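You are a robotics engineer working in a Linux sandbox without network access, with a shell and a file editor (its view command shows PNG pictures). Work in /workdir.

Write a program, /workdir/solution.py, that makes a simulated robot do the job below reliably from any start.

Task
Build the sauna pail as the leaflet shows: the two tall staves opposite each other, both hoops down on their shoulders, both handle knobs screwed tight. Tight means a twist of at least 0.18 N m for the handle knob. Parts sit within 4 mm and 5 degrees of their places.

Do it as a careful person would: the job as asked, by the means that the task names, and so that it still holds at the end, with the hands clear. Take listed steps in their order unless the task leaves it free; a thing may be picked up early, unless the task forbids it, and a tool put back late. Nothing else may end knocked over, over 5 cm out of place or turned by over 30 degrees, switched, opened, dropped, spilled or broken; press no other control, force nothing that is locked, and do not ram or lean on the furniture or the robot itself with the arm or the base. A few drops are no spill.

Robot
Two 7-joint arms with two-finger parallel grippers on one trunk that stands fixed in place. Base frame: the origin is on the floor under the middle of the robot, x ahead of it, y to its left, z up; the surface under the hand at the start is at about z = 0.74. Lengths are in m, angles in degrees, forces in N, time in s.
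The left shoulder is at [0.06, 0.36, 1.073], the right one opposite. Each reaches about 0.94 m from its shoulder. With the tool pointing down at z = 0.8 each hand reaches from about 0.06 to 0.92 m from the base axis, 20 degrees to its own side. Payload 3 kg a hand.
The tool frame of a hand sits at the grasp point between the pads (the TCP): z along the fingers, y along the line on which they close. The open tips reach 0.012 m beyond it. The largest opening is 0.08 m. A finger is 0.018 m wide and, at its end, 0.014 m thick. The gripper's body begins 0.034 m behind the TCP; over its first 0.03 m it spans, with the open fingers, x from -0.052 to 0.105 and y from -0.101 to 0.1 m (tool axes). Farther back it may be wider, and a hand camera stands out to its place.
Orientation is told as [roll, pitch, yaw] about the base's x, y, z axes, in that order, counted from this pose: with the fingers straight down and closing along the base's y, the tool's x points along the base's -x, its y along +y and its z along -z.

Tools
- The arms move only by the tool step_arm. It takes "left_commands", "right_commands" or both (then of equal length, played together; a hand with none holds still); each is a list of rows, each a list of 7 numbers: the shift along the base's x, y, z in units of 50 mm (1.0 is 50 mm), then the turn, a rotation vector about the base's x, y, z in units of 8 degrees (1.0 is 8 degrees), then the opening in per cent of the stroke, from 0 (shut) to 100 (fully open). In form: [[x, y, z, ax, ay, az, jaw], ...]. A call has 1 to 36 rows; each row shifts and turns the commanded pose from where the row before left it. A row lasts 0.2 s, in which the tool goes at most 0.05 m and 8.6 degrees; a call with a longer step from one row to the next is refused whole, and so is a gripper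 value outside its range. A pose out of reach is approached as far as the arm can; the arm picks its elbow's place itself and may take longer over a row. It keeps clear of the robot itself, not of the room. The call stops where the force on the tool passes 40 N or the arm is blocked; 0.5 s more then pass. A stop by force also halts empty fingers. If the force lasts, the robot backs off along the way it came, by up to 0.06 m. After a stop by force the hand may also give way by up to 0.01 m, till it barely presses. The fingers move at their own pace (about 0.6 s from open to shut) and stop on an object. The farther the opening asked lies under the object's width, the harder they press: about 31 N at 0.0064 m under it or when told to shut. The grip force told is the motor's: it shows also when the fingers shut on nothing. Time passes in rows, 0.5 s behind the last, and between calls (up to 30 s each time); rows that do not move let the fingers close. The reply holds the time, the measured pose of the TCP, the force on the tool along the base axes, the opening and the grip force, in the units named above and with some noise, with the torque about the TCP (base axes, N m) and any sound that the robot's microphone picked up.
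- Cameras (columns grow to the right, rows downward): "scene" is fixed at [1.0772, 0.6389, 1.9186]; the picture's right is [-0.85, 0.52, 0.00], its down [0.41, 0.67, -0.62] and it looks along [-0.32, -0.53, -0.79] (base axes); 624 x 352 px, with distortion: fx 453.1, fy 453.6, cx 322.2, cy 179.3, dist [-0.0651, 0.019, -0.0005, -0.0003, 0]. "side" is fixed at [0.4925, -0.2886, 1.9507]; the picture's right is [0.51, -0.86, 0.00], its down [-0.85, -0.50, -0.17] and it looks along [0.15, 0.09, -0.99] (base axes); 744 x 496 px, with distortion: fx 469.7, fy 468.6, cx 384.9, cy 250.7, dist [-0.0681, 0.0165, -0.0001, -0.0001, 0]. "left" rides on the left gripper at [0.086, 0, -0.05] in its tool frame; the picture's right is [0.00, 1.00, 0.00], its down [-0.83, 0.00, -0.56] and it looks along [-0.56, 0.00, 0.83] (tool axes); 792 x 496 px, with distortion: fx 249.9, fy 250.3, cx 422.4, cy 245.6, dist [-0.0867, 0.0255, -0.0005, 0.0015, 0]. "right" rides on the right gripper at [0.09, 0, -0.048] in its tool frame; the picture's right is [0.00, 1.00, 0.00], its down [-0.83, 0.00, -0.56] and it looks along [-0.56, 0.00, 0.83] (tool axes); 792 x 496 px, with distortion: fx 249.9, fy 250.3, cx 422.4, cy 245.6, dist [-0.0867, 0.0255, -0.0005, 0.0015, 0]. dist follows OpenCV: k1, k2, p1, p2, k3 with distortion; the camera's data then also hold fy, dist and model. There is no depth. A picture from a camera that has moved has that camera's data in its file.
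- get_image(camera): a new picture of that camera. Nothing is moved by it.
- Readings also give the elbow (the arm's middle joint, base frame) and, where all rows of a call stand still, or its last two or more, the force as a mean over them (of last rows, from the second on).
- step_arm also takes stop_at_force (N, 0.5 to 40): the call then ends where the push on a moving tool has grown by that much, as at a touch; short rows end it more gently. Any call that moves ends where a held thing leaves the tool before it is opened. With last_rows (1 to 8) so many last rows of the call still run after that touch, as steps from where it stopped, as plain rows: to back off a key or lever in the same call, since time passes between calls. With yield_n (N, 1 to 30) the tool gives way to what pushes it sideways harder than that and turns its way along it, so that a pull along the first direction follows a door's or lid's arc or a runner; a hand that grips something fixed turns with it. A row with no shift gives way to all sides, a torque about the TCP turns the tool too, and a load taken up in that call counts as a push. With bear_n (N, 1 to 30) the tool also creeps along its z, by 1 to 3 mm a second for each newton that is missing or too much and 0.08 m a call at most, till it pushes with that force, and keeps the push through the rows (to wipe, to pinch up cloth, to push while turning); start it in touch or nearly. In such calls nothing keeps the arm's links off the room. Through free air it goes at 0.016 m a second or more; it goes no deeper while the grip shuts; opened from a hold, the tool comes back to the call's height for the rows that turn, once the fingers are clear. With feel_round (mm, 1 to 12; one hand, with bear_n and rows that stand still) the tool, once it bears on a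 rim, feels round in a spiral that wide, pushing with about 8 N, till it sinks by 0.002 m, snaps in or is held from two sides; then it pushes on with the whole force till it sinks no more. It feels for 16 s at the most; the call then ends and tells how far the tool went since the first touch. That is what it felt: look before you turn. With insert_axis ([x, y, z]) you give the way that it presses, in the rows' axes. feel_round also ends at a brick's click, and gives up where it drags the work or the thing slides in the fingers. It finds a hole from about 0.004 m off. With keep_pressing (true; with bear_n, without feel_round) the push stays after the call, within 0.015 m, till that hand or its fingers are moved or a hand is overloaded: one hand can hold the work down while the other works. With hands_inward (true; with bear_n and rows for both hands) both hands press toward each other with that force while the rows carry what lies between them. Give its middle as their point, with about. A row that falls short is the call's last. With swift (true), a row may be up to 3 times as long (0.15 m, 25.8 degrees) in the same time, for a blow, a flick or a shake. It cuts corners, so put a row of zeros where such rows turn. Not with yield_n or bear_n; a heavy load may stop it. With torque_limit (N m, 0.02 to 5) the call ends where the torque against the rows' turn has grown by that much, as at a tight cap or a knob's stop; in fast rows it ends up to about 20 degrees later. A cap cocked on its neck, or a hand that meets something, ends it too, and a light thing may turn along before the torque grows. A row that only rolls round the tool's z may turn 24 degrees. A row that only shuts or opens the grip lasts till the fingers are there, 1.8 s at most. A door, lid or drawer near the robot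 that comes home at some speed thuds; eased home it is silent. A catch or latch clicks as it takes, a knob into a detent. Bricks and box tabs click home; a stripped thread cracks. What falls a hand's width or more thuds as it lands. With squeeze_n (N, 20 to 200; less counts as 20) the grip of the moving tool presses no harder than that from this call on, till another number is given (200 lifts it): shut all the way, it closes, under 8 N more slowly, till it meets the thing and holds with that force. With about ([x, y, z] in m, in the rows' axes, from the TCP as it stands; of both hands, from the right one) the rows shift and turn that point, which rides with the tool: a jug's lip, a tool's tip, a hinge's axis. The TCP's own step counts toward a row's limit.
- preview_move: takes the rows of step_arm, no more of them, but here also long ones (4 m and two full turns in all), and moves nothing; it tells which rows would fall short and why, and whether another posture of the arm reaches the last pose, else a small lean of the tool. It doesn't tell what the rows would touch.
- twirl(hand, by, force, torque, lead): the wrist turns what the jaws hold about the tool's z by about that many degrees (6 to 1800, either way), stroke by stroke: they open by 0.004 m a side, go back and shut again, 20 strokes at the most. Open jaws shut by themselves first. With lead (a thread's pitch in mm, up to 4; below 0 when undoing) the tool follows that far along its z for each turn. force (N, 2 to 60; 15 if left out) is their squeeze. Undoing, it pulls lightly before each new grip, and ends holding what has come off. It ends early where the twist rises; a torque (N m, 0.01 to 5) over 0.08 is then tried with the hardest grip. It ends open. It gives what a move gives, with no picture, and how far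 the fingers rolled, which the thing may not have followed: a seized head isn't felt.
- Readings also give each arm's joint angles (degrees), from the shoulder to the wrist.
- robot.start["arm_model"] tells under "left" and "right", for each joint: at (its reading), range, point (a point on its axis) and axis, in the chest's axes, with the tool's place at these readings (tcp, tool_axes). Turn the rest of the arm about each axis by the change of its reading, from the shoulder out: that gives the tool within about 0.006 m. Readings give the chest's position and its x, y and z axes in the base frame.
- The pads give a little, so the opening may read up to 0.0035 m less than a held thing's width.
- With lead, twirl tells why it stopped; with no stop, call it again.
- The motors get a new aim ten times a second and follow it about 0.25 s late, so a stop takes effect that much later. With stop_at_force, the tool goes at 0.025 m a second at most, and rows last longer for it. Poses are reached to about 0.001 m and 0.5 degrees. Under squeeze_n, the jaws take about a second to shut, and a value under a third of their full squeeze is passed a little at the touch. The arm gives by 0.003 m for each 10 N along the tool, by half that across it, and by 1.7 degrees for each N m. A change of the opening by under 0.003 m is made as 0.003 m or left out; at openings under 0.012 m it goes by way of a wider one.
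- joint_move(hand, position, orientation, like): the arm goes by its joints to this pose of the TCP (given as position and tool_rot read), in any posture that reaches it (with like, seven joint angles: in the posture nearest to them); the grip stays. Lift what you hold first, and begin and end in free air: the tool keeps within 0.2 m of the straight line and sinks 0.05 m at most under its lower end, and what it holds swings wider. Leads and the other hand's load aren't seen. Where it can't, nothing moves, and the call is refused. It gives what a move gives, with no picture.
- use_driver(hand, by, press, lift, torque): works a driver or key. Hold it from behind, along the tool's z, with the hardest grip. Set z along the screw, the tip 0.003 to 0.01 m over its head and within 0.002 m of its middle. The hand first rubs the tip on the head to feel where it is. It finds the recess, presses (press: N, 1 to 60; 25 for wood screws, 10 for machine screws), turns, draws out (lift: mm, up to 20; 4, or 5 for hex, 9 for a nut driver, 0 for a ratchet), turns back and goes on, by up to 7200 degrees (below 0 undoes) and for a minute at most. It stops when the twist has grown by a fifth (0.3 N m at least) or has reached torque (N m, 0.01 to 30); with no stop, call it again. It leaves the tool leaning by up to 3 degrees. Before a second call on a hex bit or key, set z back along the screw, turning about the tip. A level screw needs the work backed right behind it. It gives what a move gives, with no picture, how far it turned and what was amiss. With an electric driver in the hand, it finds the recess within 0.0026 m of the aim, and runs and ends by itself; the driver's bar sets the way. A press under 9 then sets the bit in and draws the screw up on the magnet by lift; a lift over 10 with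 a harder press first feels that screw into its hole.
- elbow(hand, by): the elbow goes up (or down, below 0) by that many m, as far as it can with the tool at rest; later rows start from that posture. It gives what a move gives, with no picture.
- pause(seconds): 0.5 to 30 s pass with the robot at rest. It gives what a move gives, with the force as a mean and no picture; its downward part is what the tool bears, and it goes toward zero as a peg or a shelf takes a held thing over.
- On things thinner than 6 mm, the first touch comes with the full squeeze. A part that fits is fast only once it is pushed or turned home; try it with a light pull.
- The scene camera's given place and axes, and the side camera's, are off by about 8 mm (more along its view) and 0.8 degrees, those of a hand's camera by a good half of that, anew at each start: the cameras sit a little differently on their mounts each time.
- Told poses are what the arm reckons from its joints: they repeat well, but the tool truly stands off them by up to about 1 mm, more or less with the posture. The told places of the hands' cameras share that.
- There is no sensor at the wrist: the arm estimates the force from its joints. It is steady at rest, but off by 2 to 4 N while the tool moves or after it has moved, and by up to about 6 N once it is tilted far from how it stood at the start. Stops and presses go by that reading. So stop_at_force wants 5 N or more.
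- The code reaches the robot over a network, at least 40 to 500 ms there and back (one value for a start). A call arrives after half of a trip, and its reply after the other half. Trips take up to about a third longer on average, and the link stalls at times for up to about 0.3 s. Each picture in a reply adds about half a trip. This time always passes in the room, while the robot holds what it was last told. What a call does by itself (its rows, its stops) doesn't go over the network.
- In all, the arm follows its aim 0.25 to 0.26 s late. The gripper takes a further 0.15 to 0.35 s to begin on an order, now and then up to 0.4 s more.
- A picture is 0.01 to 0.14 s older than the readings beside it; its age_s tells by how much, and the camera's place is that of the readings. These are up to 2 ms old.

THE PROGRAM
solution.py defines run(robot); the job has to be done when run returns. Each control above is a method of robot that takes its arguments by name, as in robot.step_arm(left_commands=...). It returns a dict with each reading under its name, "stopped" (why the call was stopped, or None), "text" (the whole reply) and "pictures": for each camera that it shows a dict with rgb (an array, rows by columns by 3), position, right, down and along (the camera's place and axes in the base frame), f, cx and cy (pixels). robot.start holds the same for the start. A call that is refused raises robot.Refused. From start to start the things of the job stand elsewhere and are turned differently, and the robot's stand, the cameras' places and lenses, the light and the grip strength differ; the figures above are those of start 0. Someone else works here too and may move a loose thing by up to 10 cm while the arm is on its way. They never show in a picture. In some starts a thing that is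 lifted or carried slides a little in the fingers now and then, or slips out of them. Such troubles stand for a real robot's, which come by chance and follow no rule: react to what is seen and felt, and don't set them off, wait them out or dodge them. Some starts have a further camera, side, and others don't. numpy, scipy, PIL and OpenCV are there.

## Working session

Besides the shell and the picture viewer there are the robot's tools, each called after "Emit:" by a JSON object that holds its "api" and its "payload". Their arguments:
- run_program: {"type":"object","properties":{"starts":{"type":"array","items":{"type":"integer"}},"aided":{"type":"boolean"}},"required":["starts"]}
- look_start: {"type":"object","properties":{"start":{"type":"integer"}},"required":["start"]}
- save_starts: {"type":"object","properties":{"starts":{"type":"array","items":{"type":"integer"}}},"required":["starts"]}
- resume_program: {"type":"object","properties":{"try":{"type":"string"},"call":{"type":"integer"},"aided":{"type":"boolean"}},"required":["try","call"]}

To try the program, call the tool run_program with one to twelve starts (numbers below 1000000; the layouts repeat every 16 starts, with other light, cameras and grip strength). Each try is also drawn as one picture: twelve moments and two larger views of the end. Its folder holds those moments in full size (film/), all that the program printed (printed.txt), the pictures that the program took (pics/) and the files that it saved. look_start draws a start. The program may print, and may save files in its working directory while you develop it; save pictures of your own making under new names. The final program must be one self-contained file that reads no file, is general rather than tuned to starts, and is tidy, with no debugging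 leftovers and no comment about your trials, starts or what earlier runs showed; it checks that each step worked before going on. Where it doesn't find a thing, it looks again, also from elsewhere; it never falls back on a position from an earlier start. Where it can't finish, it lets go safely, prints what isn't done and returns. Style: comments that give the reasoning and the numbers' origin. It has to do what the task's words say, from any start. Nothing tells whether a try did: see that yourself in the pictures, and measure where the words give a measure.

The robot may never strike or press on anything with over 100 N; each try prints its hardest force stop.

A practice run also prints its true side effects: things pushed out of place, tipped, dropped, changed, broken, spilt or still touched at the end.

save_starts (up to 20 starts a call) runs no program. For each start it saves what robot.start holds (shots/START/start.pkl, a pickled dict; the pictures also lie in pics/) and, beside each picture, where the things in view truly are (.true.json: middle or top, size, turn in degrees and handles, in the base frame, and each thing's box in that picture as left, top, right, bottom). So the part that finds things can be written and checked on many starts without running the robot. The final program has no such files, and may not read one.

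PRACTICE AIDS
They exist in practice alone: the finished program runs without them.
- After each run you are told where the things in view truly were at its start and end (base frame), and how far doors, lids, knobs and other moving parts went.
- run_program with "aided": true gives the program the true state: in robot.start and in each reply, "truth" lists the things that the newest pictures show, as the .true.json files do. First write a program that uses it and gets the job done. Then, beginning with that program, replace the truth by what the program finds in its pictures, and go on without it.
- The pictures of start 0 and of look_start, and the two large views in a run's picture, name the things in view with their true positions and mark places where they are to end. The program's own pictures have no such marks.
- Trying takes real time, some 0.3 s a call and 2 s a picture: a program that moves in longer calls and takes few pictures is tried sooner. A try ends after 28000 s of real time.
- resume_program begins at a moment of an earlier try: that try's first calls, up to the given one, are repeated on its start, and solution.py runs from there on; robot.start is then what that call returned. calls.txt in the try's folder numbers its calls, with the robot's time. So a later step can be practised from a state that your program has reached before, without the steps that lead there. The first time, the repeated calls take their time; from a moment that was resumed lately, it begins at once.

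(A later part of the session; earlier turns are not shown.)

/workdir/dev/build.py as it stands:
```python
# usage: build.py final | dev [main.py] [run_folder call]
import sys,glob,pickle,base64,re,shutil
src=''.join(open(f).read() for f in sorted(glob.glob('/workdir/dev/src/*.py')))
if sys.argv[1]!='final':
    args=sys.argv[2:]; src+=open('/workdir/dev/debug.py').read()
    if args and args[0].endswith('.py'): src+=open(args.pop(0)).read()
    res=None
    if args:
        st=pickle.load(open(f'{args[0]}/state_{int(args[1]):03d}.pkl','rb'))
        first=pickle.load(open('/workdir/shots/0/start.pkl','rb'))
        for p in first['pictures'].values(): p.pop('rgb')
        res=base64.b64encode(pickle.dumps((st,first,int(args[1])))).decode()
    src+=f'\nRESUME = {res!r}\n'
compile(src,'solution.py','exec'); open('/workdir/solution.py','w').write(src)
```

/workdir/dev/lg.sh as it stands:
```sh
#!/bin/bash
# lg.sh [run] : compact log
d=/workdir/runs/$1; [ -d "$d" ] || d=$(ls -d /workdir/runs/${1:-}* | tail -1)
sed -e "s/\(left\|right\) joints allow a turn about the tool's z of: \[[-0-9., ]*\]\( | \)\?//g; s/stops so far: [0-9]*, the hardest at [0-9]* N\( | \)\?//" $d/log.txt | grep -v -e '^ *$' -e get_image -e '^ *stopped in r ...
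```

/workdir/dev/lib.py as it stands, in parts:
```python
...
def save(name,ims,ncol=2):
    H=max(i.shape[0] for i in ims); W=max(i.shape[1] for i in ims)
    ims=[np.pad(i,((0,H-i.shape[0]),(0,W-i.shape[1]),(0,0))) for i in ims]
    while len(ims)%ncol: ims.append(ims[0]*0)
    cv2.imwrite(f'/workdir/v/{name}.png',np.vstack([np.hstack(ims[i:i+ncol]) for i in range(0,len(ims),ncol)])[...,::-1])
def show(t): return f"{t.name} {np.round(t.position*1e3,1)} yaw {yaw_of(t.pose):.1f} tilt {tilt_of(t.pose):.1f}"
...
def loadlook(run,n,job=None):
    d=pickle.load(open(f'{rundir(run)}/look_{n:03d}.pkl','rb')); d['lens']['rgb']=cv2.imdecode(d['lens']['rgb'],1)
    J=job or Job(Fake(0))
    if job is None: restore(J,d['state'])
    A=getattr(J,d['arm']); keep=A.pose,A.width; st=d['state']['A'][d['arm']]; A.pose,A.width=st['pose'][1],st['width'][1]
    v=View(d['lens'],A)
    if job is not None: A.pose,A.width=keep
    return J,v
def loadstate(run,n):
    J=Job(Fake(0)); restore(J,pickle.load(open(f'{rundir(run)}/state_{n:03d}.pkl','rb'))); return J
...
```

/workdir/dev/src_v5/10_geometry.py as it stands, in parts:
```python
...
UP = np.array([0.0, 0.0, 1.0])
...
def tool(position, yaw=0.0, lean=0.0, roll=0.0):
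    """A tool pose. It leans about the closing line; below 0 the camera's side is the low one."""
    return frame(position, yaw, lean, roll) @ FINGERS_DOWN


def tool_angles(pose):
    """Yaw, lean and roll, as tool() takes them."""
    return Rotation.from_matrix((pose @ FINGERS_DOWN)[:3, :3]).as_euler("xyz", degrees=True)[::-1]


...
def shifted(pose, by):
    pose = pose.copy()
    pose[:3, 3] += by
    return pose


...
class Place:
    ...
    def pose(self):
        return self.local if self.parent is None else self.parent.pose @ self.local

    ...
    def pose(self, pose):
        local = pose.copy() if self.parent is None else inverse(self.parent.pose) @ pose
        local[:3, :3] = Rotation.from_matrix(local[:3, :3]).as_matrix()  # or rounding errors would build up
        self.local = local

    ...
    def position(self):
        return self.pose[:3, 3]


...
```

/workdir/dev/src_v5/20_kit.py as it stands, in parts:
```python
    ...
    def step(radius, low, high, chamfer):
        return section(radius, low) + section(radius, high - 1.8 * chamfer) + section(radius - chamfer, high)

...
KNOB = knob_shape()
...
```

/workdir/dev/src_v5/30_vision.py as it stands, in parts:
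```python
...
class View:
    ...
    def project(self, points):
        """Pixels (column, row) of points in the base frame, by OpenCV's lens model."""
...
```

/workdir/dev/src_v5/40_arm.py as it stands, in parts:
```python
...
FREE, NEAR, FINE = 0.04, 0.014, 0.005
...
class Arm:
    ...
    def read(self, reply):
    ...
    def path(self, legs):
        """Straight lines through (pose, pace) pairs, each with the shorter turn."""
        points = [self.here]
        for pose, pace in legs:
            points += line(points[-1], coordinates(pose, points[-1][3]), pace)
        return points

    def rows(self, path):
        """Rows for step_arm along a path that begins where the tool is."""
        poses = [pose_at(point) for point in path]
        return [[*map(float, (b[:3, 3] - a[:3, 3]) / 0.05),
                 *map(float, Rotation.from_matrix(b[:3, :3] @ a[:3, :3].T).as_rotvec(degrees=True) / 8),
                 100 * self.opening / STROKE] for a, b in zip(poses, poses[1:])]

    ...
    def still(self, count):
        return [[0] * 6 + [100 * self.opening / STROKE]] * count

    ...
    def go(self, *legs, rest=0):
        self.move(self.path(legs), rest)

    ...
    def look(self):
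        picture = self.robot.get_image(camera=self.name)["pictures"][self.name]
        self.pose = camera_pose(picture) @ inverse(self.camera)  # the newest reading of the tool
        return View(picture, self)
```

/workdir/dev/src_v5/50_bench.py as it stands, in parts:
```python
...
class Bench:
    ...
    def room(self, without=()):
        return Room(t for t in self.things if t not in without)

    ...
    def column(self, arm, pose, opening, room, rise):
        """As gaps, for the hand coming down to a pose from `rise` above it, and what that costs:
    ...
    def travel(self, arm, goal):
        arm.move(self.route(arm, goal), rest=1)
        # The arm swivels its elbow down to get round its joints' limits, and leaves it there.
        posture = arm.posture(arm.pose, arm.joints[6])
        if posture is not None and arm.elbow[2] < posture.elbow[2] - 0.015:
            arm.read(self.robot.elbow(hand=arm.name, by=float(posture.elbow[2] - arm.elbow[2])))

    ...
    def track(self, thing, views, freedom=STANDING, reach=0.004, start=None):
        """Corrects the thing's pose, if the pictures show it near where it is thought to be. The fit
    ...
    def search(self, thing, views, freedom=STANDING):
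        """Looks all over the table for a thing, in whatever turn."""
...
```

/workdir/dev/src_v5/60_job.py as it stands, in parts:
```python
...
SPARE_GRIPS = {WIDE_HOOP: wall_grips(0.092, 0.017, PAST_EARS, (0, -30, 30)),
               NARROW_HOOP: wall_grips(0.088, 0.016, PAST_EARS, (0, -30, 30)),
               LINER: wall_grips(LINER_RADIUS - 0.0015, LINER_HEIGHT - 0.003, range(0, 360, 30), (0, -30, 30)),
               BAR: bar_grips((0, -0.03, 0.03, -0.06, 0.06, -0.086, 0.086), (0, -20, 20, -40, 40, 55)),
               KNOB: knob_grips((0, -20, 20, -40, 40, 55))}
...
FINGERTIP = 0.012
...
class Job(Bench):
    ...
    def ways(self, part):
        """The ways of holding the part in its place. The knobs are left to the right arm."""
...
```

View /workdir/runs/036_start42/film.png

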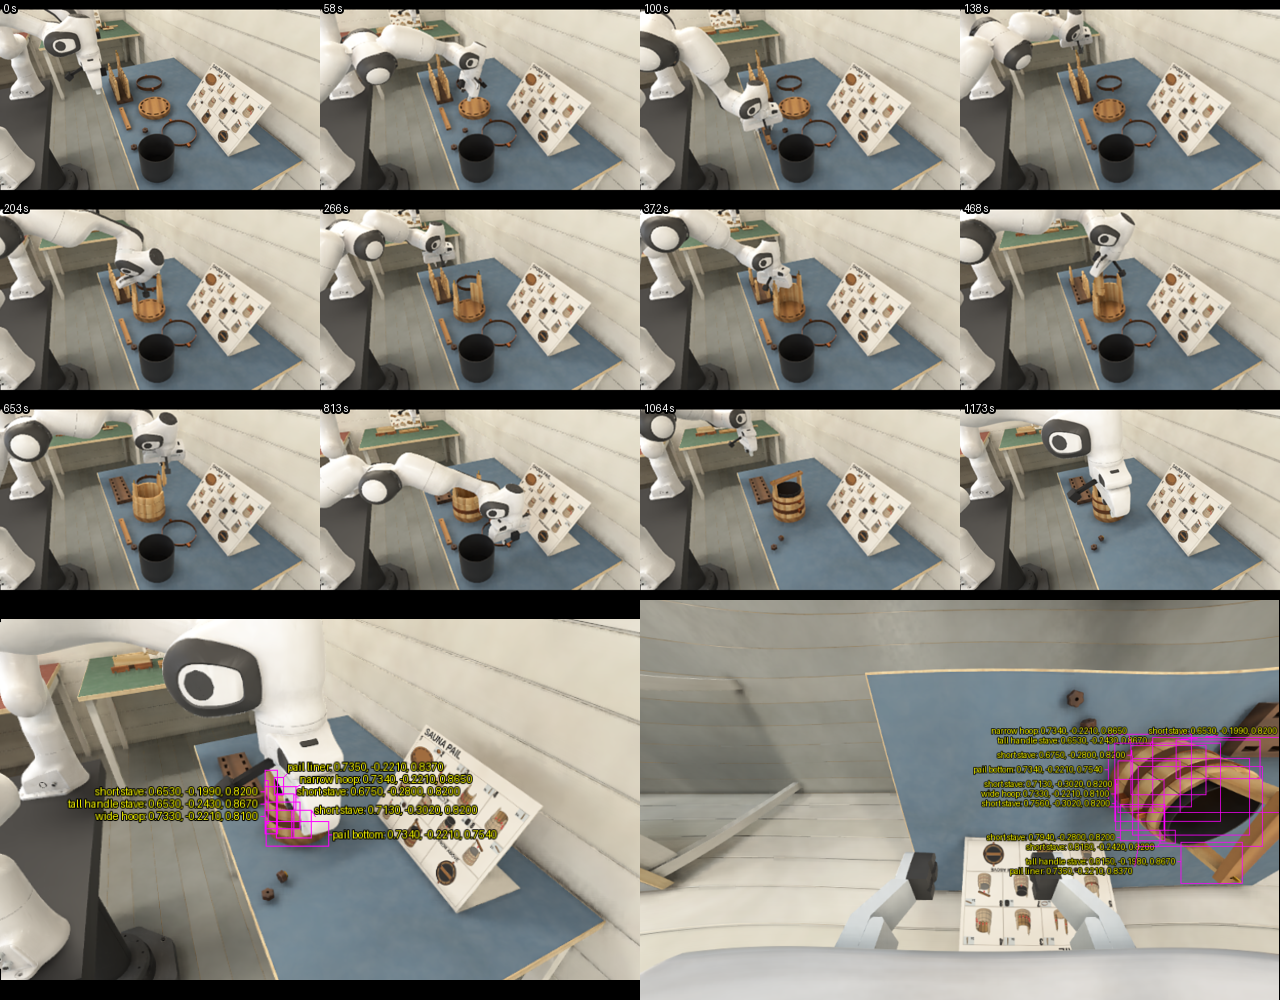

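```bash
cd /workdir; cat dev/ov.py; ls runs/036_start42/film; dev/lg.sh 036_start38 | awk '/STATE 2[01][0-9] set_part wide/{f=1} f' | grep -E "PICK|track wide|TROUBLE|search" | head -24 | cut -c1-200
```

```text
# ov.py name run start n[,n..] [run start n ...]: overlays of all known things, in the state before each look's fit
import sys; exec(open('/workdir/dev/lib.py').read())
a=sys.argv[2:]; ims=[]; sc=1.2
if a[0].startswith('x'): sc=float(a.pop(0)[1:])
for r,s,ns in zip(a[0::3],a[1::3],a[2::3]):
    for n in ns.split(','):
        J,v=loadlook((int(r),int(s)),int(n)); im=overlay(v,J.things,J.things,sc); cv2.putText(im,f'{r}/{s}/{n}',(5,20),0,.6,(255,255,0),2); ims.append(im)
save(sys.argv[1],ims,2 if len(ims)>1 else 1)
00_0s.png
01_58s.png
02_100s.png
03_138s.png
04_204s.png
05_266s.png
06_372s.png
07_468s.png
08_653s.png
09_813s.png
10_1064s.png
11_1173s.png
```

```bash
cd /workdir; dev/lg.sh 036_start42 | tail -12 | cut -c1-260; cat > dev/crop.py <<'E'
# crop.py name run start n,n x y z half [scale]: crops round a point
import sys; exec(open('/workdir/dev/lib.py').read())
a=sys.argv; ims=[]
for n in a[4].split(','):
    J,v=loadlook((int(a[2]),int(a[3])),int(n)); p=np.array([float(x) for x in a[5:8]]); u=v.project(p[None])[0].astype(int); h=int(a[8]); sc=float(a[9]) if len(a)>9 else 3
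    im=np.pad(v.lens['rgb'],((h,h),(h,h),(0,0)))
    if (u<0).any() or u[0]>792 or u[1]>496: continue
    ims.append(cv2.resize(im[u[1]:u[1]+2*h,u[0]:u[0]+2*h][::-1,::-1],None,fx=sc,fy=sc,interpolation=cv2.INTER_CUBIC))
save(a[1],ims,min(3,len(ims)))
E
python dev/crop.py a 36 42 330,332,334,336,338,340 0.64 -0.37 0.75 70
```

```text
 > arrived [-0. -1. 0.5] [0. 0.2 -0.4] posture (-86, 0, (0.598), ([0.24, -0.31, 1.34])) elbow [0.26 -0.37 1.33]
 > track first knob FAILED 0.00 n=136 moved [0. 0. 0.] [0. 0. 0.] -> first knob [719.9 -363. 740.] yaw 16.6 tilt 0.0
 > search False 0.00 n=136 first knob [719.9 -363. 740.] yaw 16.6 tilt 0.0
 > TROUBLE the first knob is not to be found
 > TROUBLE the first knob is not to be found
 > GAVE UP the first knob is not to be found locate:1719 < attempt:1730
 > STATE 380 finish 
#381 t=1167.1 left rows=2 p=[0.5994, 0.6304, 1.1086] r=[-0.1, -0.1, -0.3] F=[-1.0, -0.4, -0.5] w=0.04 g=0.0
#382 t=1168.5 right rows=2 p=[0.7009, -0.1995, 1.0396] r=[0.0, 0.2, 100.4] F=[-1.4, 0.7, 0.8] w=0.0497 g=0.2
#383 t=1172.8 right rows=16 p=[0.5994, -0.6303, 1.1098] r=[0.1, -0.1, -0.1] F=[-0.6, -0.2, 2.2] w=0.0497 g=0.1
 > arrived [0.6 -0.3 0.2] [-0.1 -0.1 0.1] posture (-26, 1, (0.571), ([0.17, -0.42, 1.37])) elbow [0.17 -0.42 1.37]
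 > STATE 383 end
```

View /workdir/v/a.png

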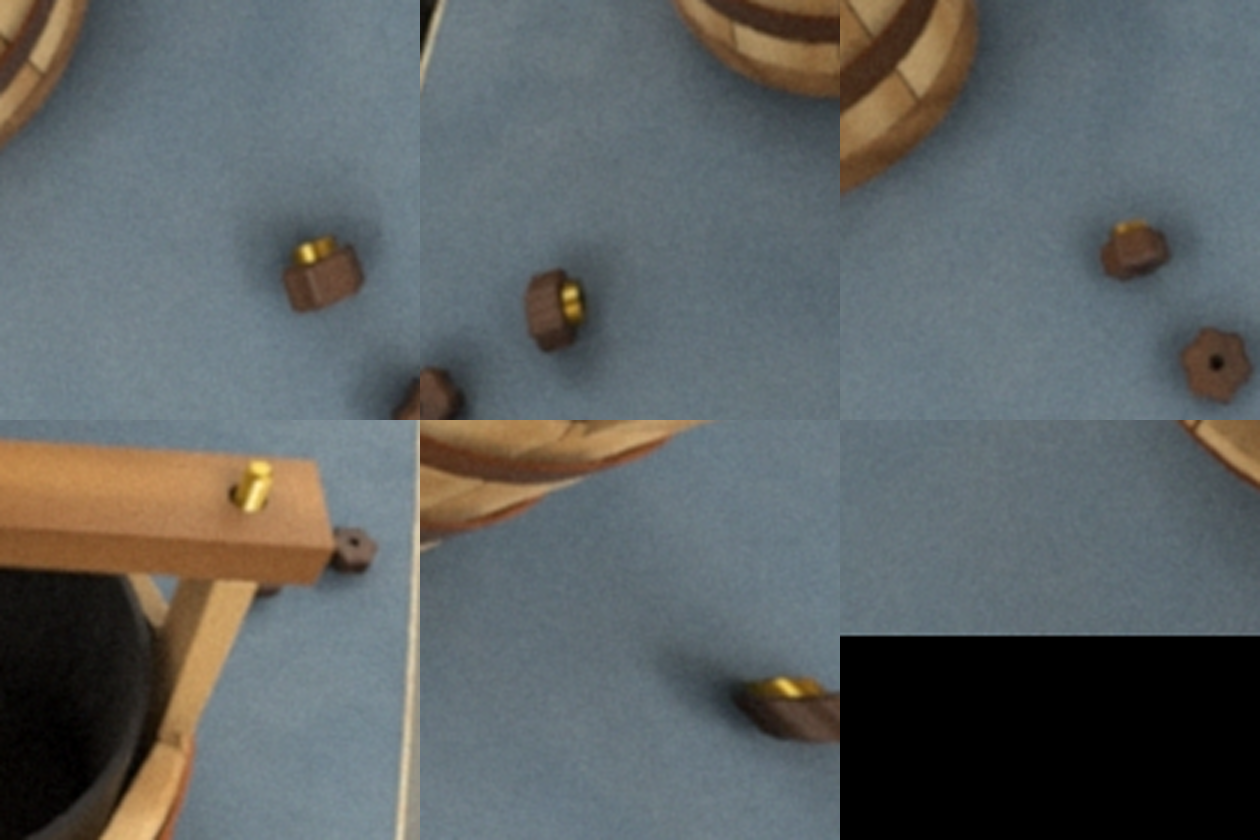

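```bash
cd /workdir; cat > dev/t17.py <<'E'
exec(open('/workdir/dev/lib.py').read())
say=lambda *a:None
J=loadstate((36,44),393)
for t in [J.pail,J.rack]+J.knobs: print(show(t))
k=J.knobs[1]
print('ways',[(round(w.cost,2),np.round(tool_angles(w.grip.pose))) for w in J.ways(k)])
now=J.room([k])
for arm in (J.right,J.left):
  for g in SPARE_GRIPS[KNOB]:
    gaps,c=J.column(arm,k.pose@g.pose,g.opening,now,0.05)
    if gaps is not None and gaps.min()>-0.006: print(arm.name,np.round(tool_angles(k.pose@g.pose)),round(c,2),np.round(gaps[:-1].min()*1e3,1),now.things[gaps[:-1].argmin()].name,np.round(gaps[-1]*1e3,1))
E
python dev/t17.py; dev/lg.sh 036_start38 | grep -E "PICK.*wide|track wide|TROUBLE|search.*wide" | head -24 | cut -c1-200; python dev/ov.py a 36 38 220,222,226,230
```

```text
pail [ 703.1 -267.9  738.6] yaw 0.8 tilt 0.1
rack [615.6 132.2 739.9] yaw -178.1 tilt 0.1
first knob [ 783.4 -267.6  976.6] yaw 52.2 tilt 0.2
second knob [ 612.7 -371.7  739.8] yaw 4.3 tilt 0.0
ways [(np.float64(0.24), array([0., 0., 0.])), (np.float64(0.62), array([60.,  0.,  0.])), (np.float64(0.24), array([120.,   0.,   0.])), (np.float64(0.24), array([180.,   0.,   0.])), (np.float64(0.24), array([-120.,    0.,    0.])), (np.float64(0.24), array([-60.,   0.,   0.]))]
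right [-176.   20.   -0.] 0.01 -4.8 short stave 2.9
right [-116.   40.   -0.] 0.01 0.2 short stave 2.2
right [-116.   55.   -0.] 0.3 17.5 pail 0.4
 > search True 0.99 n=660 wide hoop [897.3 94.6 741.1] yaw 95.7 tilt 0.1
 > PICK left wide hoop [897.3 94.6 741.1] yaw 95.7 tilt 0.1 [-60. -30. 0.] [0.08 0.046 0.017]
 > track wide hoop ok 0.99 n=141 moved [0.9 -1.9 -1.6] [0. -0. -1.2] -> wide hoop [899.1 95.6 739.5] yaw 94.5 tilt 0.1
 > track wide hoop ok 0.92 n=138 moved [1.4 -1.5 -0.6] [0. -0.1 -1.4] -> wide hoop [898.2 96.4 739.4] yaw 109.3 tilt 0.1
 > PICK left wide hoop [898.2 96.4 739.4] yaw 109.3 tilt 0.1 [0. 37. 0.] [0.108 0. 0.017]
 > track wide hoop ok 0.83 n=179 moved [0.1 0.4 0.1] [-0. 0.1 -2.7] -> wide hoop [897.8 96.4 739.5] yaw 106.6 tilt 0.0
 > TROUBLE the left arm fell short
 > PICK left wide hoop [897.8 96.4 739.5] yaw 106.6 tilt 0.0 [0. 37. 0.] [0.108 0. 0.017]
 > track wide hoop ok 0.82 n=179 moved [-0.2 -0.2 -0.2] [-0. 0. -0.5] -> wide hoop [898.1 96.2 739.2] yaw 106.1 tilt 0.0
 > TROUBLE the left arm fell short
 > PICK left wide hoop [898.1 96.2 739.2] yaw 106.1 tilt 0.0 [0. 45. 0.] [0.108 0. 0.017]
 > track wide hoop ok 0.82 n=224 moved [-0.8 -0.3 0.4] [-0. 0. 0.1] -> wide hoop [898.6 95.5 739.6] yaw 106.2 tilt 0.1
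```

View /workdir/v/a.png

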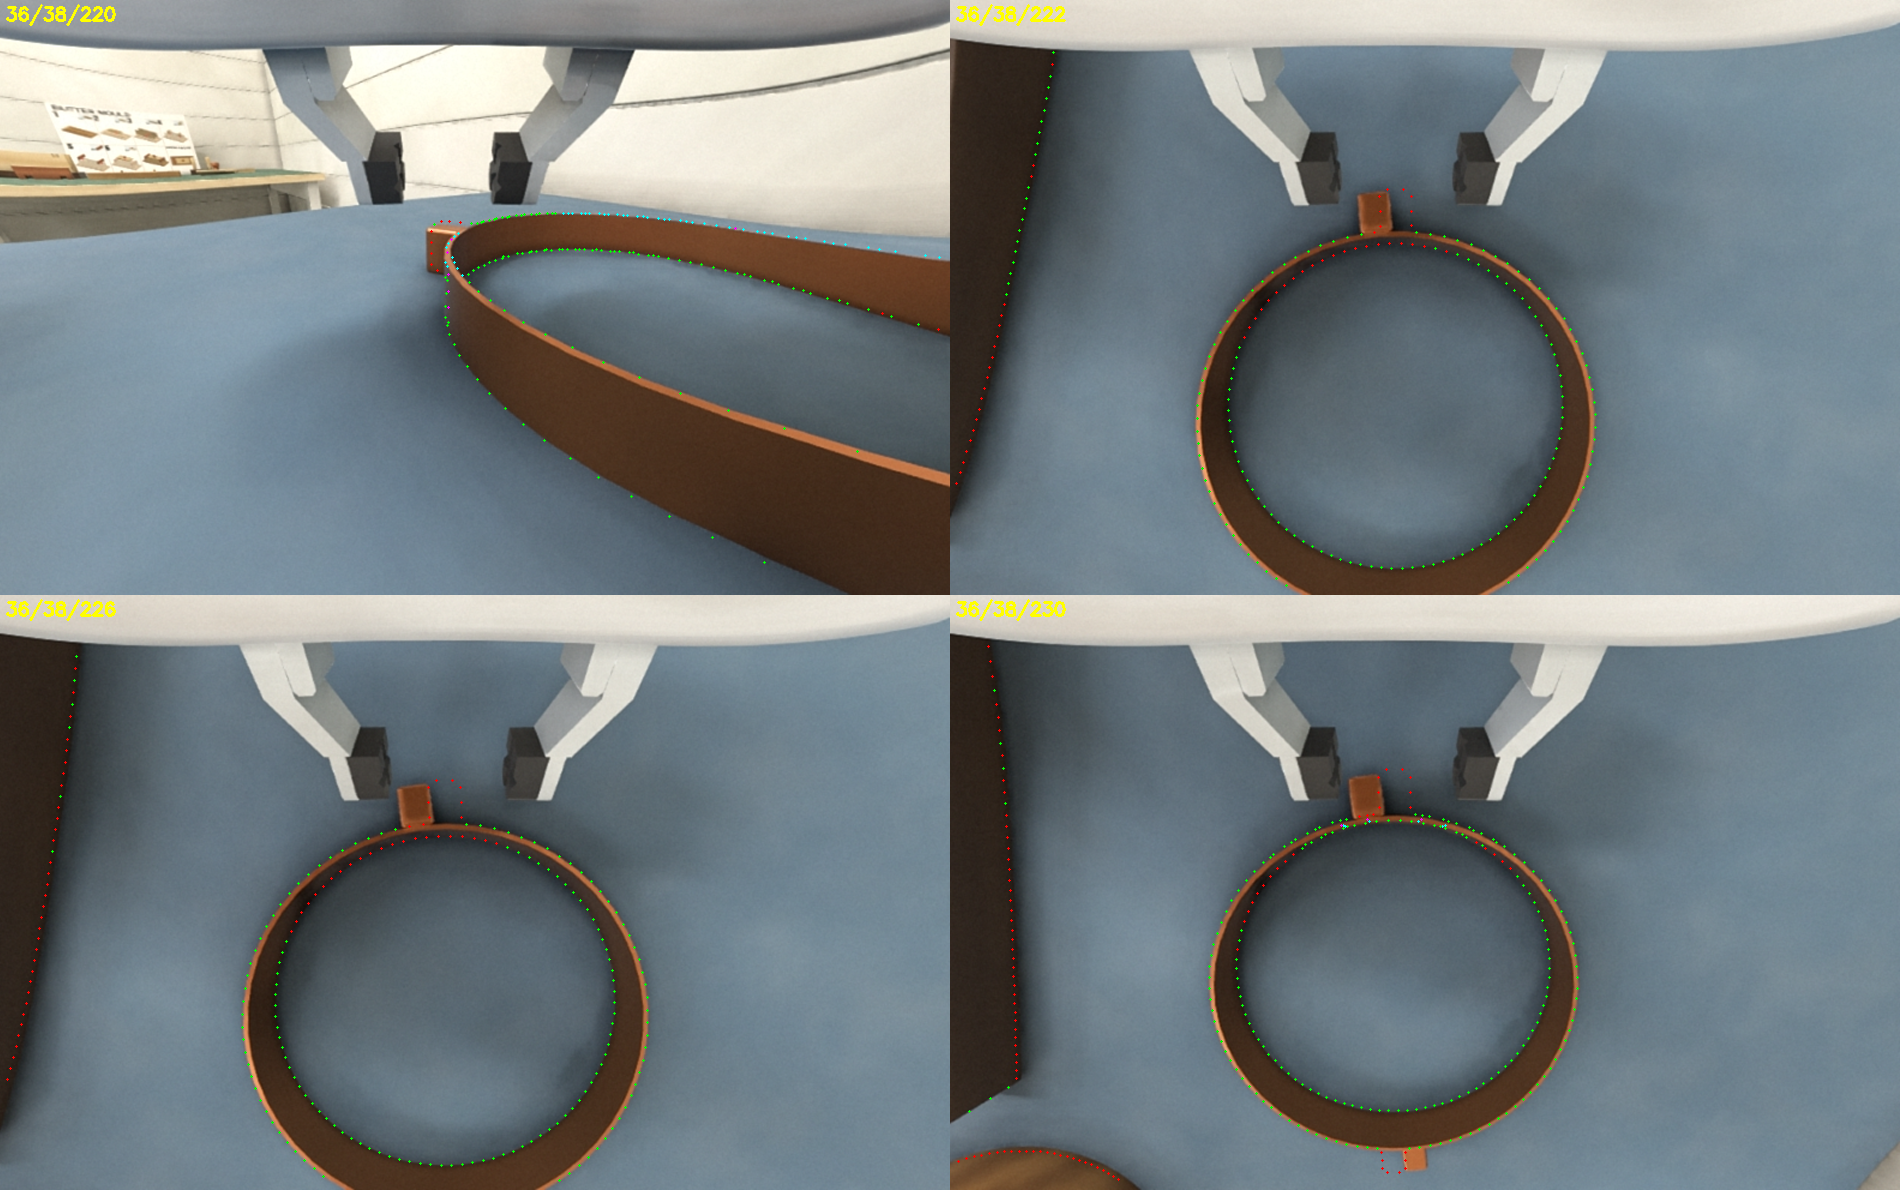

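```bash
cd /workdir; dev/lg.sh 036_start38 | awk '/PICK left wide/{f=1} f' | head -16 | cut -c1-230; python dev/ov.py a x1 36 38 $(ls runs/036_start38 | grep look_2[01] | tail -4 | sed 's/look_//;s/.pkl//' | paste -sd,); for k in 41 42 39 40; do dev/lg.sh 036_start$k | grep -A6 "draw pail" | grep "^#" | cut -c1-150; echo; done
```

```text
 > PICK left wide hoop [897.3 94.6 741.1] yaw 95.7 tilt 0.1 [-60. -30. 0.] [0.08 0.046 0.017]
#208 t=572.8 left rows=30 p=[0.8418, 0.1668, 0.8015] r=[-0.3, -29.9, 35.8] F=[0.3, -0.3, 0.1] w=0.0304 g=0.1
#209 t=574.3 elbow left rows=0 {'by': 0.0327585116244522} p=[0.8421, 0.1671, 0.8007] r=[-0.1, -30.1, 35.7] F=[0.4, 0.4, 0.5] w=0.0304 g=0.1
 > arrived [2. -0.9 -1.7] [0.1 -0. -0.] posture (82, 2, (0.674), ([0.37, 0.27, 1.15])) elbow [0.35 0.22 1.15]
 > track wide hoop ok 0.99 n=141 moved [0.9 -1.9 -1.6] [0. -0. -1.2] -> wide hoop [899.1 95.6 739.5] yaw 94.5 tilt 0.1
#211 t=576.8 left rows=9 p=[0.8462, 0.1719, 0.7571] r=[-0.1, -30.0, 34.4] F=[-0.2, -1.1, 1.1] w=0.0304 g=0.0
#212 t=578.2 left rows=2 p=[0.8462, 0.1721, 0.7572] r=[-0.3, -30.0, 34.5] F=[0.5, -0.4, 1.3] w=0.0021 g=37.5
#213 t=580.1 left rows=7 p=[0.847, 0.171, 0.8068] r=[0.4, -30.0, 34.6] F=[-0.8, -0.4, -0.9] w=0.0021 g=38.1
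 > follow wide hoop ok 0.99 n=25 in hand [0.8 -0.2 -0.8] [0.3 0.1 0.3]
#215 t=582.2 left rows=6 p=[0.8252, 0.1522, 0.788] r=[-0.1, -30.0, 49.7] F=[0.0, 0.8, -1.2] w=0.0021 g=37.4
 > arrived [-0.3 0.5 -0.6] [0.3 -0.1 0.5] posture (96, 2, (0.683), ([0.36, 0.26, 1.14])) elbow [0.34 0.2 1.13]
 > follow wide hoop ok 0.99 n=25 in hand [0.7 -0.2 -0.8] [0.3 0.2 0.3]
#217 t=584.8 left rows=9 touch p=[0.8244, 0.152, 0.7573] r=[-0.5, -30.1, 50.9] F=[0.5, 0.9, 3.1] w=0.0021 g=38.0
#218 t=587.0 left rows=2 p=[0.8243, 0.1519, 0.7573] r=[-0.5, -30.1, 50.8] F=[0.1, 0.6, 0.7] w=0.0301 g=0.0
#219 t=588.7 left rows=6 p=[0.8241, 0.1521, 0.7955] r=[-0.5, -30.1, 50.8] F=[0.9, -0.4, -0.1] w=0.0301 g=0.2
 > track wide hoop ok 0.92 n=138 moved [1.4 -1.5 -0.6] [0. -0.1 -1.4] -> wide hoop [898.2 96.4 739.4] yaw 109.3 tilt 0.1
#31 t=103.9 right rows=16 p=[0.7503, -0.2027, 0.8052] r=[-0.3, 0.3, 13.0] F=[-0.5, -1.0, -0.2] w=0.0604 g=0.1
#33 t=108.5 right rows=28 p=[0.7523, -0.2008, 0.7796] r=[0.0, 0.1, 13.0] F=[-0.7, -1.1, 0.8] w=0.0604 g=0.0 stop=row 18: the force on the tool passed 
#34 t=113.4 right rows=7 p=[0.7519, -0.2017, 0.8053] r=[0.1, 0.0, 13.0] F=[-0.7, -1.1, -2.3] w=0.0604 g=0.0
#36 t=120.2 right rows=28 p=[0.7159, -0.2007, 0.7796] r=[0.0, -0.2, 13.0] F=[1.8, -0.6, 5.7] w=0.0604 g=0.1
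#37 t=123.0 right rows=11 p=[0.7143, -0.2013, 0.8759] r=[0.1, 0.0, 13.0] F=[-0.3, -1.0, -0.7] w=0.0604 g=0.0

#33 t=114.0 right rows=8 p=[0.7703, -0.2109, 0.8057] r=[-0.3, 0.1, 12.1] F=[-0.8, -0.3, 1.2] w=0.0601 g=0.0
#35 t=122.2 right rows=31 p=[0.7242, -0.2232, 0.7801] r=[-0.1, -0.1, 11.6] F=[0.7, 1.0, 3.8] w=0.0601 g=0.0 stop=row 31: the force on the tool passed 
#36 t=126.6 right rows=9 p=[0.7704, -0.2114, 0.8059] r=[-0.1, -0.2, 11.6] F=[-0.6, 0.0, 1.2] w=0.0601 g=0.0

#35 t=135.7 right rows=23 p=[0.7746, -0.1867, 0.8055] r=[0.3, 0.1, 13.6] F=[0.8, 0.1, 0.8] w=0.0597 g=0.0
#37 t=143.9 right rows=33 p=[0.7159, -0.2012, 0.7816] r=[0.1, -0.8, 13.6] F=[3.8, 0.0, 7.7] w=0.0597 g=0.0
#38 t=147.0 right rows=11 p=[0.7135, -0.2017, 0.8762] r=[-0.1, -0.5, 13.6] F=[0.3, -0.1, 0.6] w=0.0597 g=0.0

#32 t=95.2 right rows=9 p=[0.78, -0.2032, 0.8056] r=[-0.1, 0.2, 12.3] F=[-0.5, -2.6, -0.8] w=0.0601 g=0.1
#34 t=102.5 right rows=33 p=[0.7197, -0.2164, 0.78] r=[0.0, -0.1, 12.3] F=[2.3, -1.6, 6.1] w=0.0601 g=0.1
#35 t=105.3 right rows=11 p=[0.7176, -0.2171, 0.8756] r=[-0.1, 0.1, 12.3] F=[-0.3, -2.2, -1.9] w=0.0601 g=0.1
```

View /workdir/v/a.png

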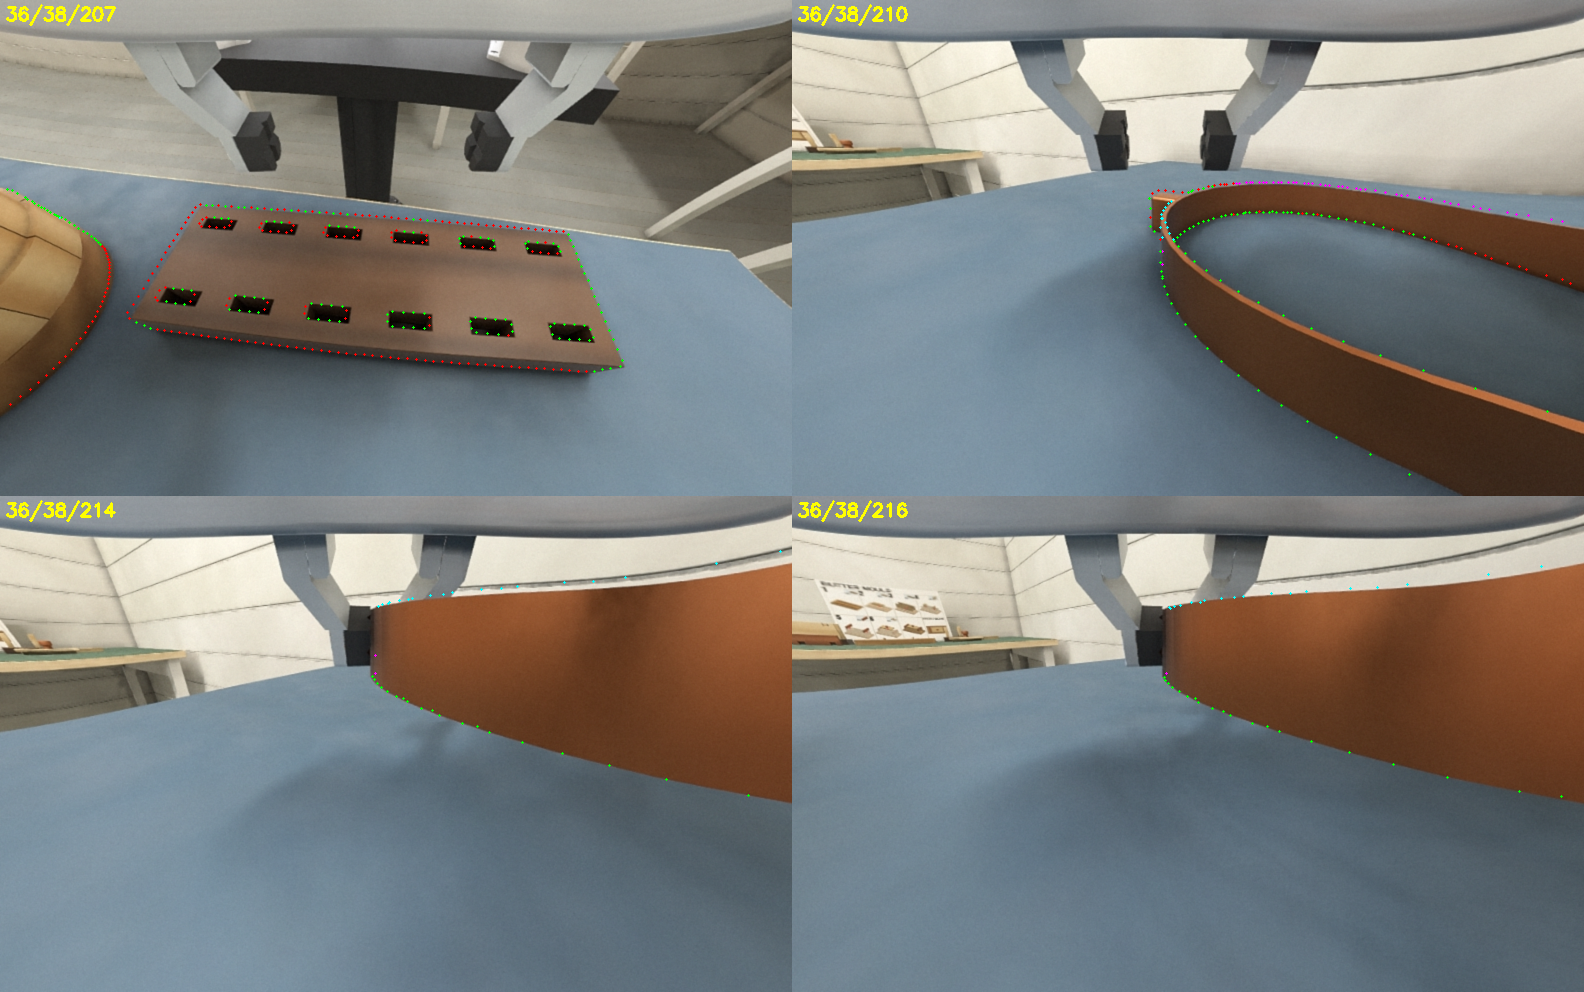

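```bash
cd /workdir; cat dev/ed.py; cat > dev/m_draw.py <<'E'

def MAIN(robot):
    job = Job(robot); arm = job.right; t = job.pail
    arm.opening = 0.06
    for k, (mode, dx) in enumerate([('bear10', -0.03), ('bear10', 0.03), ('bear14', -0.03), ('bear14', 0.03), ('bear7', -0.03), ('bear7', 0.03), ('bear10', -0.03), ('bear10', 0.03)]):
        pose = tool(t.position + (0.028 + FINGERTIP) * UP, 13)
        job.travel(arm, shifted(pose, 0.025 * UP))
        arm.go((shifted(pose, 0.004 * UP), FINE), (shifted(pose, -0.001 * UP), 0.0012))
        before = t.position.copy()
        r = arm.step(arm.still(3) + arm.rows(arm.path([(shifted(arm.pose, (dx, 0, 0)), FINE)])), bear_n=int(mode[4:]))
        t.pose = shifted(t.pose, (dx, 0, 0))
        arm.go((shifted(arm.pose, 0.08 * UP), NEAR), rest=1)
        v = [arm.look()]
        job.track(t, v, reach=0.012) or job.search(t, v)
        print(mode, dx, r, np.round((t.position - before) * 1e3, 1))
E
python dev/build.py dev dev/m_draw.py runs/036_start41 30
```

```text
def sub(p,*pairs):
    p='/workdir/dev/'+p; s=open(p).read()
    for a,b in zip(pairs[::2],pairs[1::2]):
        assert s.count(a)==1,(p,a,s.count(a)); s=s.replace(a,b)
    open(p,'w').write(s)
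```

Emit:
{"api": "resume_program", "payload": {"try": "036_start41", "call": 30}}

```text
start 41: the program ran to its end; ended at 137 s after 15 calls; force stops 0; side effects: none; picture: runs/037_start41/film.png
truly, at the start (base frame, m): pail bottom middle [0.752, -0.202, 0.754], turned -99.0 degrees; tall handle stave middle [0.635, 0.24, 0.866], turned 89.0 degrees; short stave middle [0.563, -0.023, 0.819], turned 89.0 degrees; short stave middle [0.564, 0.03, 0.819], turned 89.0 degrees; short stave middle [0.565, 0.083, 0.819], turned 89.0 degrees; short stave middle [0.567, 0.136, 0.819], turned 89.0 degrees; short stave middle [0.568, 0.189, 0.819], turned 89.0 degrees; tall handle stave middle [0.634, 0.187, 0.866], turned 89.0 degrees; short stave middle [0.569, 0.242, 0.819], turned 89.0 degrees; short stave middle [0.629, -0.024, 0.819], turned 89.0 degrees; short stave middle [0.63, 0.029, 0.819], turned 89.0 degrees; short stave middle [0.631, 0.081, 0.819], turned 89.0 degrees; short stave middle [0.633, 0.134, 0.819], turned 89.0 degrees; wide hoop middle [0.803, 0.06, 0.752], turned -70.0 degrees; narrow hoop middle [0.81, -0.489, 0.747], turned -86.0 degrees; pail liner middle [0.61, -0.593, 0.809], turned -90.0 degrees
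truly, at the end (base frame, m): pail bottom middle [0.728, -0.201, 0.754], turned -99.0 degrees; tall handle stave middle [0.635, 0.24, 0.866], turned 89.0 degrees; short stave middle [0.563, -0.023, 0.819], turned 89.0 degrees; short stave middle [0.564, 0.03, 0.819], turned 89.0 degrees; short stave middle [0.565, 0.083, 0.819], turned 89.0 degrees; short stave middle [0.567, 0.136, 0.819], turned 89.0 degrees; short stave middle [0.568, 0.189, 0.819], turned 89.0 degrees; tall handle stave middle [0.634, 0.187, 0.866], turned 89.0 degrees; short stave middle [0.569, 0.242, 0.819], turned 89.0 degrees; short stave middle [0.629, -0.024, 0.819], turned 89.0 degrees; short stave middle [0.63, 0.029, 0.819], turned 89.0 degrees; short stave middle [0.631, 0.081, 0.819], turned 89.0 degrees; short stave middle [0.633, 0.134, 0.819], turned 89.0 degrees; wide hoop middle [0.803, 0.06, 0.752], turned -70.0 degrees; narrow hoop middle [0.81, -0.489, 0.747], turned -86.0 degrees; pail liner middle [0.61, -0.593, 0.809], turned -90.0 degrees
bear10 -0.03 None [-25.4   0.1   0.1]
bear10 0.03 None [29.   0.4 -0.1]
45 the right arm fell short
EXC Trouble('the right arm fell short') move:846 < go:849 < MAIN:1905
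calls 45 clock 136.8 cpu 2
```

```bash
cd /workdir; dev/lg.sh 037_start41 | cut -c1-300 | head -40
```

```text
#31 t=103.6 right rows=16 p=[0.7507, -0.2025, 0.8051] r=[-0.3, 0.3, 13.4] F=[0.1, -1.7, -2.0] w=0.0604 g=0.1
 > arrived [1.3 -0.9 0.5] [0.3 0.3 -0.4] posture (0, 0, (0.625), ([0.34, -0.3 , 1.22])) elbow [0.35 -0.33 1.22]
#32 t=107.1 right rows=14 p=[0.7513, -0.2013, 0.7796] r=[0.1, 0.0, 12.9] F=[0.3, -1.1, -0.6] w=0.0604 g=0.0
#33 t=110.2 right rows=12 {'bear_n': 10} p=[0.7246, -0.201, 0.7796] r=[0.0, -0.4, 12.9] F=[4.5, -1.3, 8.6] w=0.0604 g=0.0
#34 t=112.7 right rows=9 p=[0.7216, -0.2013, 0.8525] r=[0.2, -0.1, 12.9] F=[-0.2, -1.3, -0.6] w=0.0604 g=0.0
 > track pail ok 1.00 n=360 moved [4.3 -1.5 0.1] [-0. 0. -0.] -> pail [726.3 -201.2 740.7] yaw 20.8 tilt 0.1
#36 t=115.1 right rows=5 p=[0.726, -0.2016, 0.8059] r=[0.2, -0.1, 12.9] F=[-0.1, -1.0, -0.7] w=0.0604 g=0.1
 > arrived [0.4 -0.3 -0.2] [-0.2 -0.1 0.1] posture (0, 0, (0.6), ([0.33, -0.29, 1.24])) elbow [0.34 -0.33 1.24]
#37 t=118.6 right rows=14 p=[0.7258, -0.2006, 0.7797] r=[-0.1, 0.1, 12.9] F=[-0.6, -2.5, 0.4] w=0.0604 g=0.0
#38 t=121.7 right rows=12 {'bear_n': 10} p=[0.757, -0.2, 0.7793] r=[0.0, 0.0, 13.0] F=[-4.0, -0.5, 10.5] w=0.0604 g=0.2
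#39 t=124.2 right rows=9 p=[0.7561, -0.2013, 0.8531] r=[0.0, 0.0, 13.0] F=[-0.5, -0.3, -1.8] w=0.0604 g=0.1
 > track pail ok 1.00 n=360 moved [-0.8 0.8 -0.1] [-0. -0. -0.5] -> pail [755.3 -200.8 740.6] yaw 20.3 tilt 0.1
#41 t=126.5 right rows=5 p=[0.755, -0.1998, 0.8057] r=[0.0, 0.0, 13.0] F=[0.6, -0.6, 0.3] w=0.0604 g=0.0
 > arrived [0.1 1. -0.1] [0. 0. 0.] posture (0, 0, (0.628), ([0.34, -0.3 , 1.22])) elbow [0.35 -0.32 1.22]
#42 t=130.0 right rows=14 p=[0.7551, -0.2015, 0.7798] r=[0.0, 0.0, 13.0] F=[-0.8, -1.5, 0.4] w=0.0604 g=0.0
#43 t=133.1 right rows=12 {'bear_n': 14} p=[0.7286, -0.2002, 0.7797] r=[0.0, -0.5, 12.8] F=[4.2, -0.3, 12.5] w=0.0601 g=0.1
#44 t=135.7 right rows=9 p=[0.7251, -0.2014, 0.8498] r=[-0.3, -0.1, 13.3] F=[-0.6, -1.5, -1.2] w=0.0604 g=0.0
#45 t=136.8 right rows=2 p=[0.7214, -0.2025, 0.8407] r=[-0.3, -0.1, 13.3] F=[-0.1, -1.2, 0.2] w=0.0604 g=0.0
 > TROUBLE the right arm fell short
 > EXC Trouble('the right arm fell short') move:846 < go:849 < MAIN:1905
 > STATE 45 end
```

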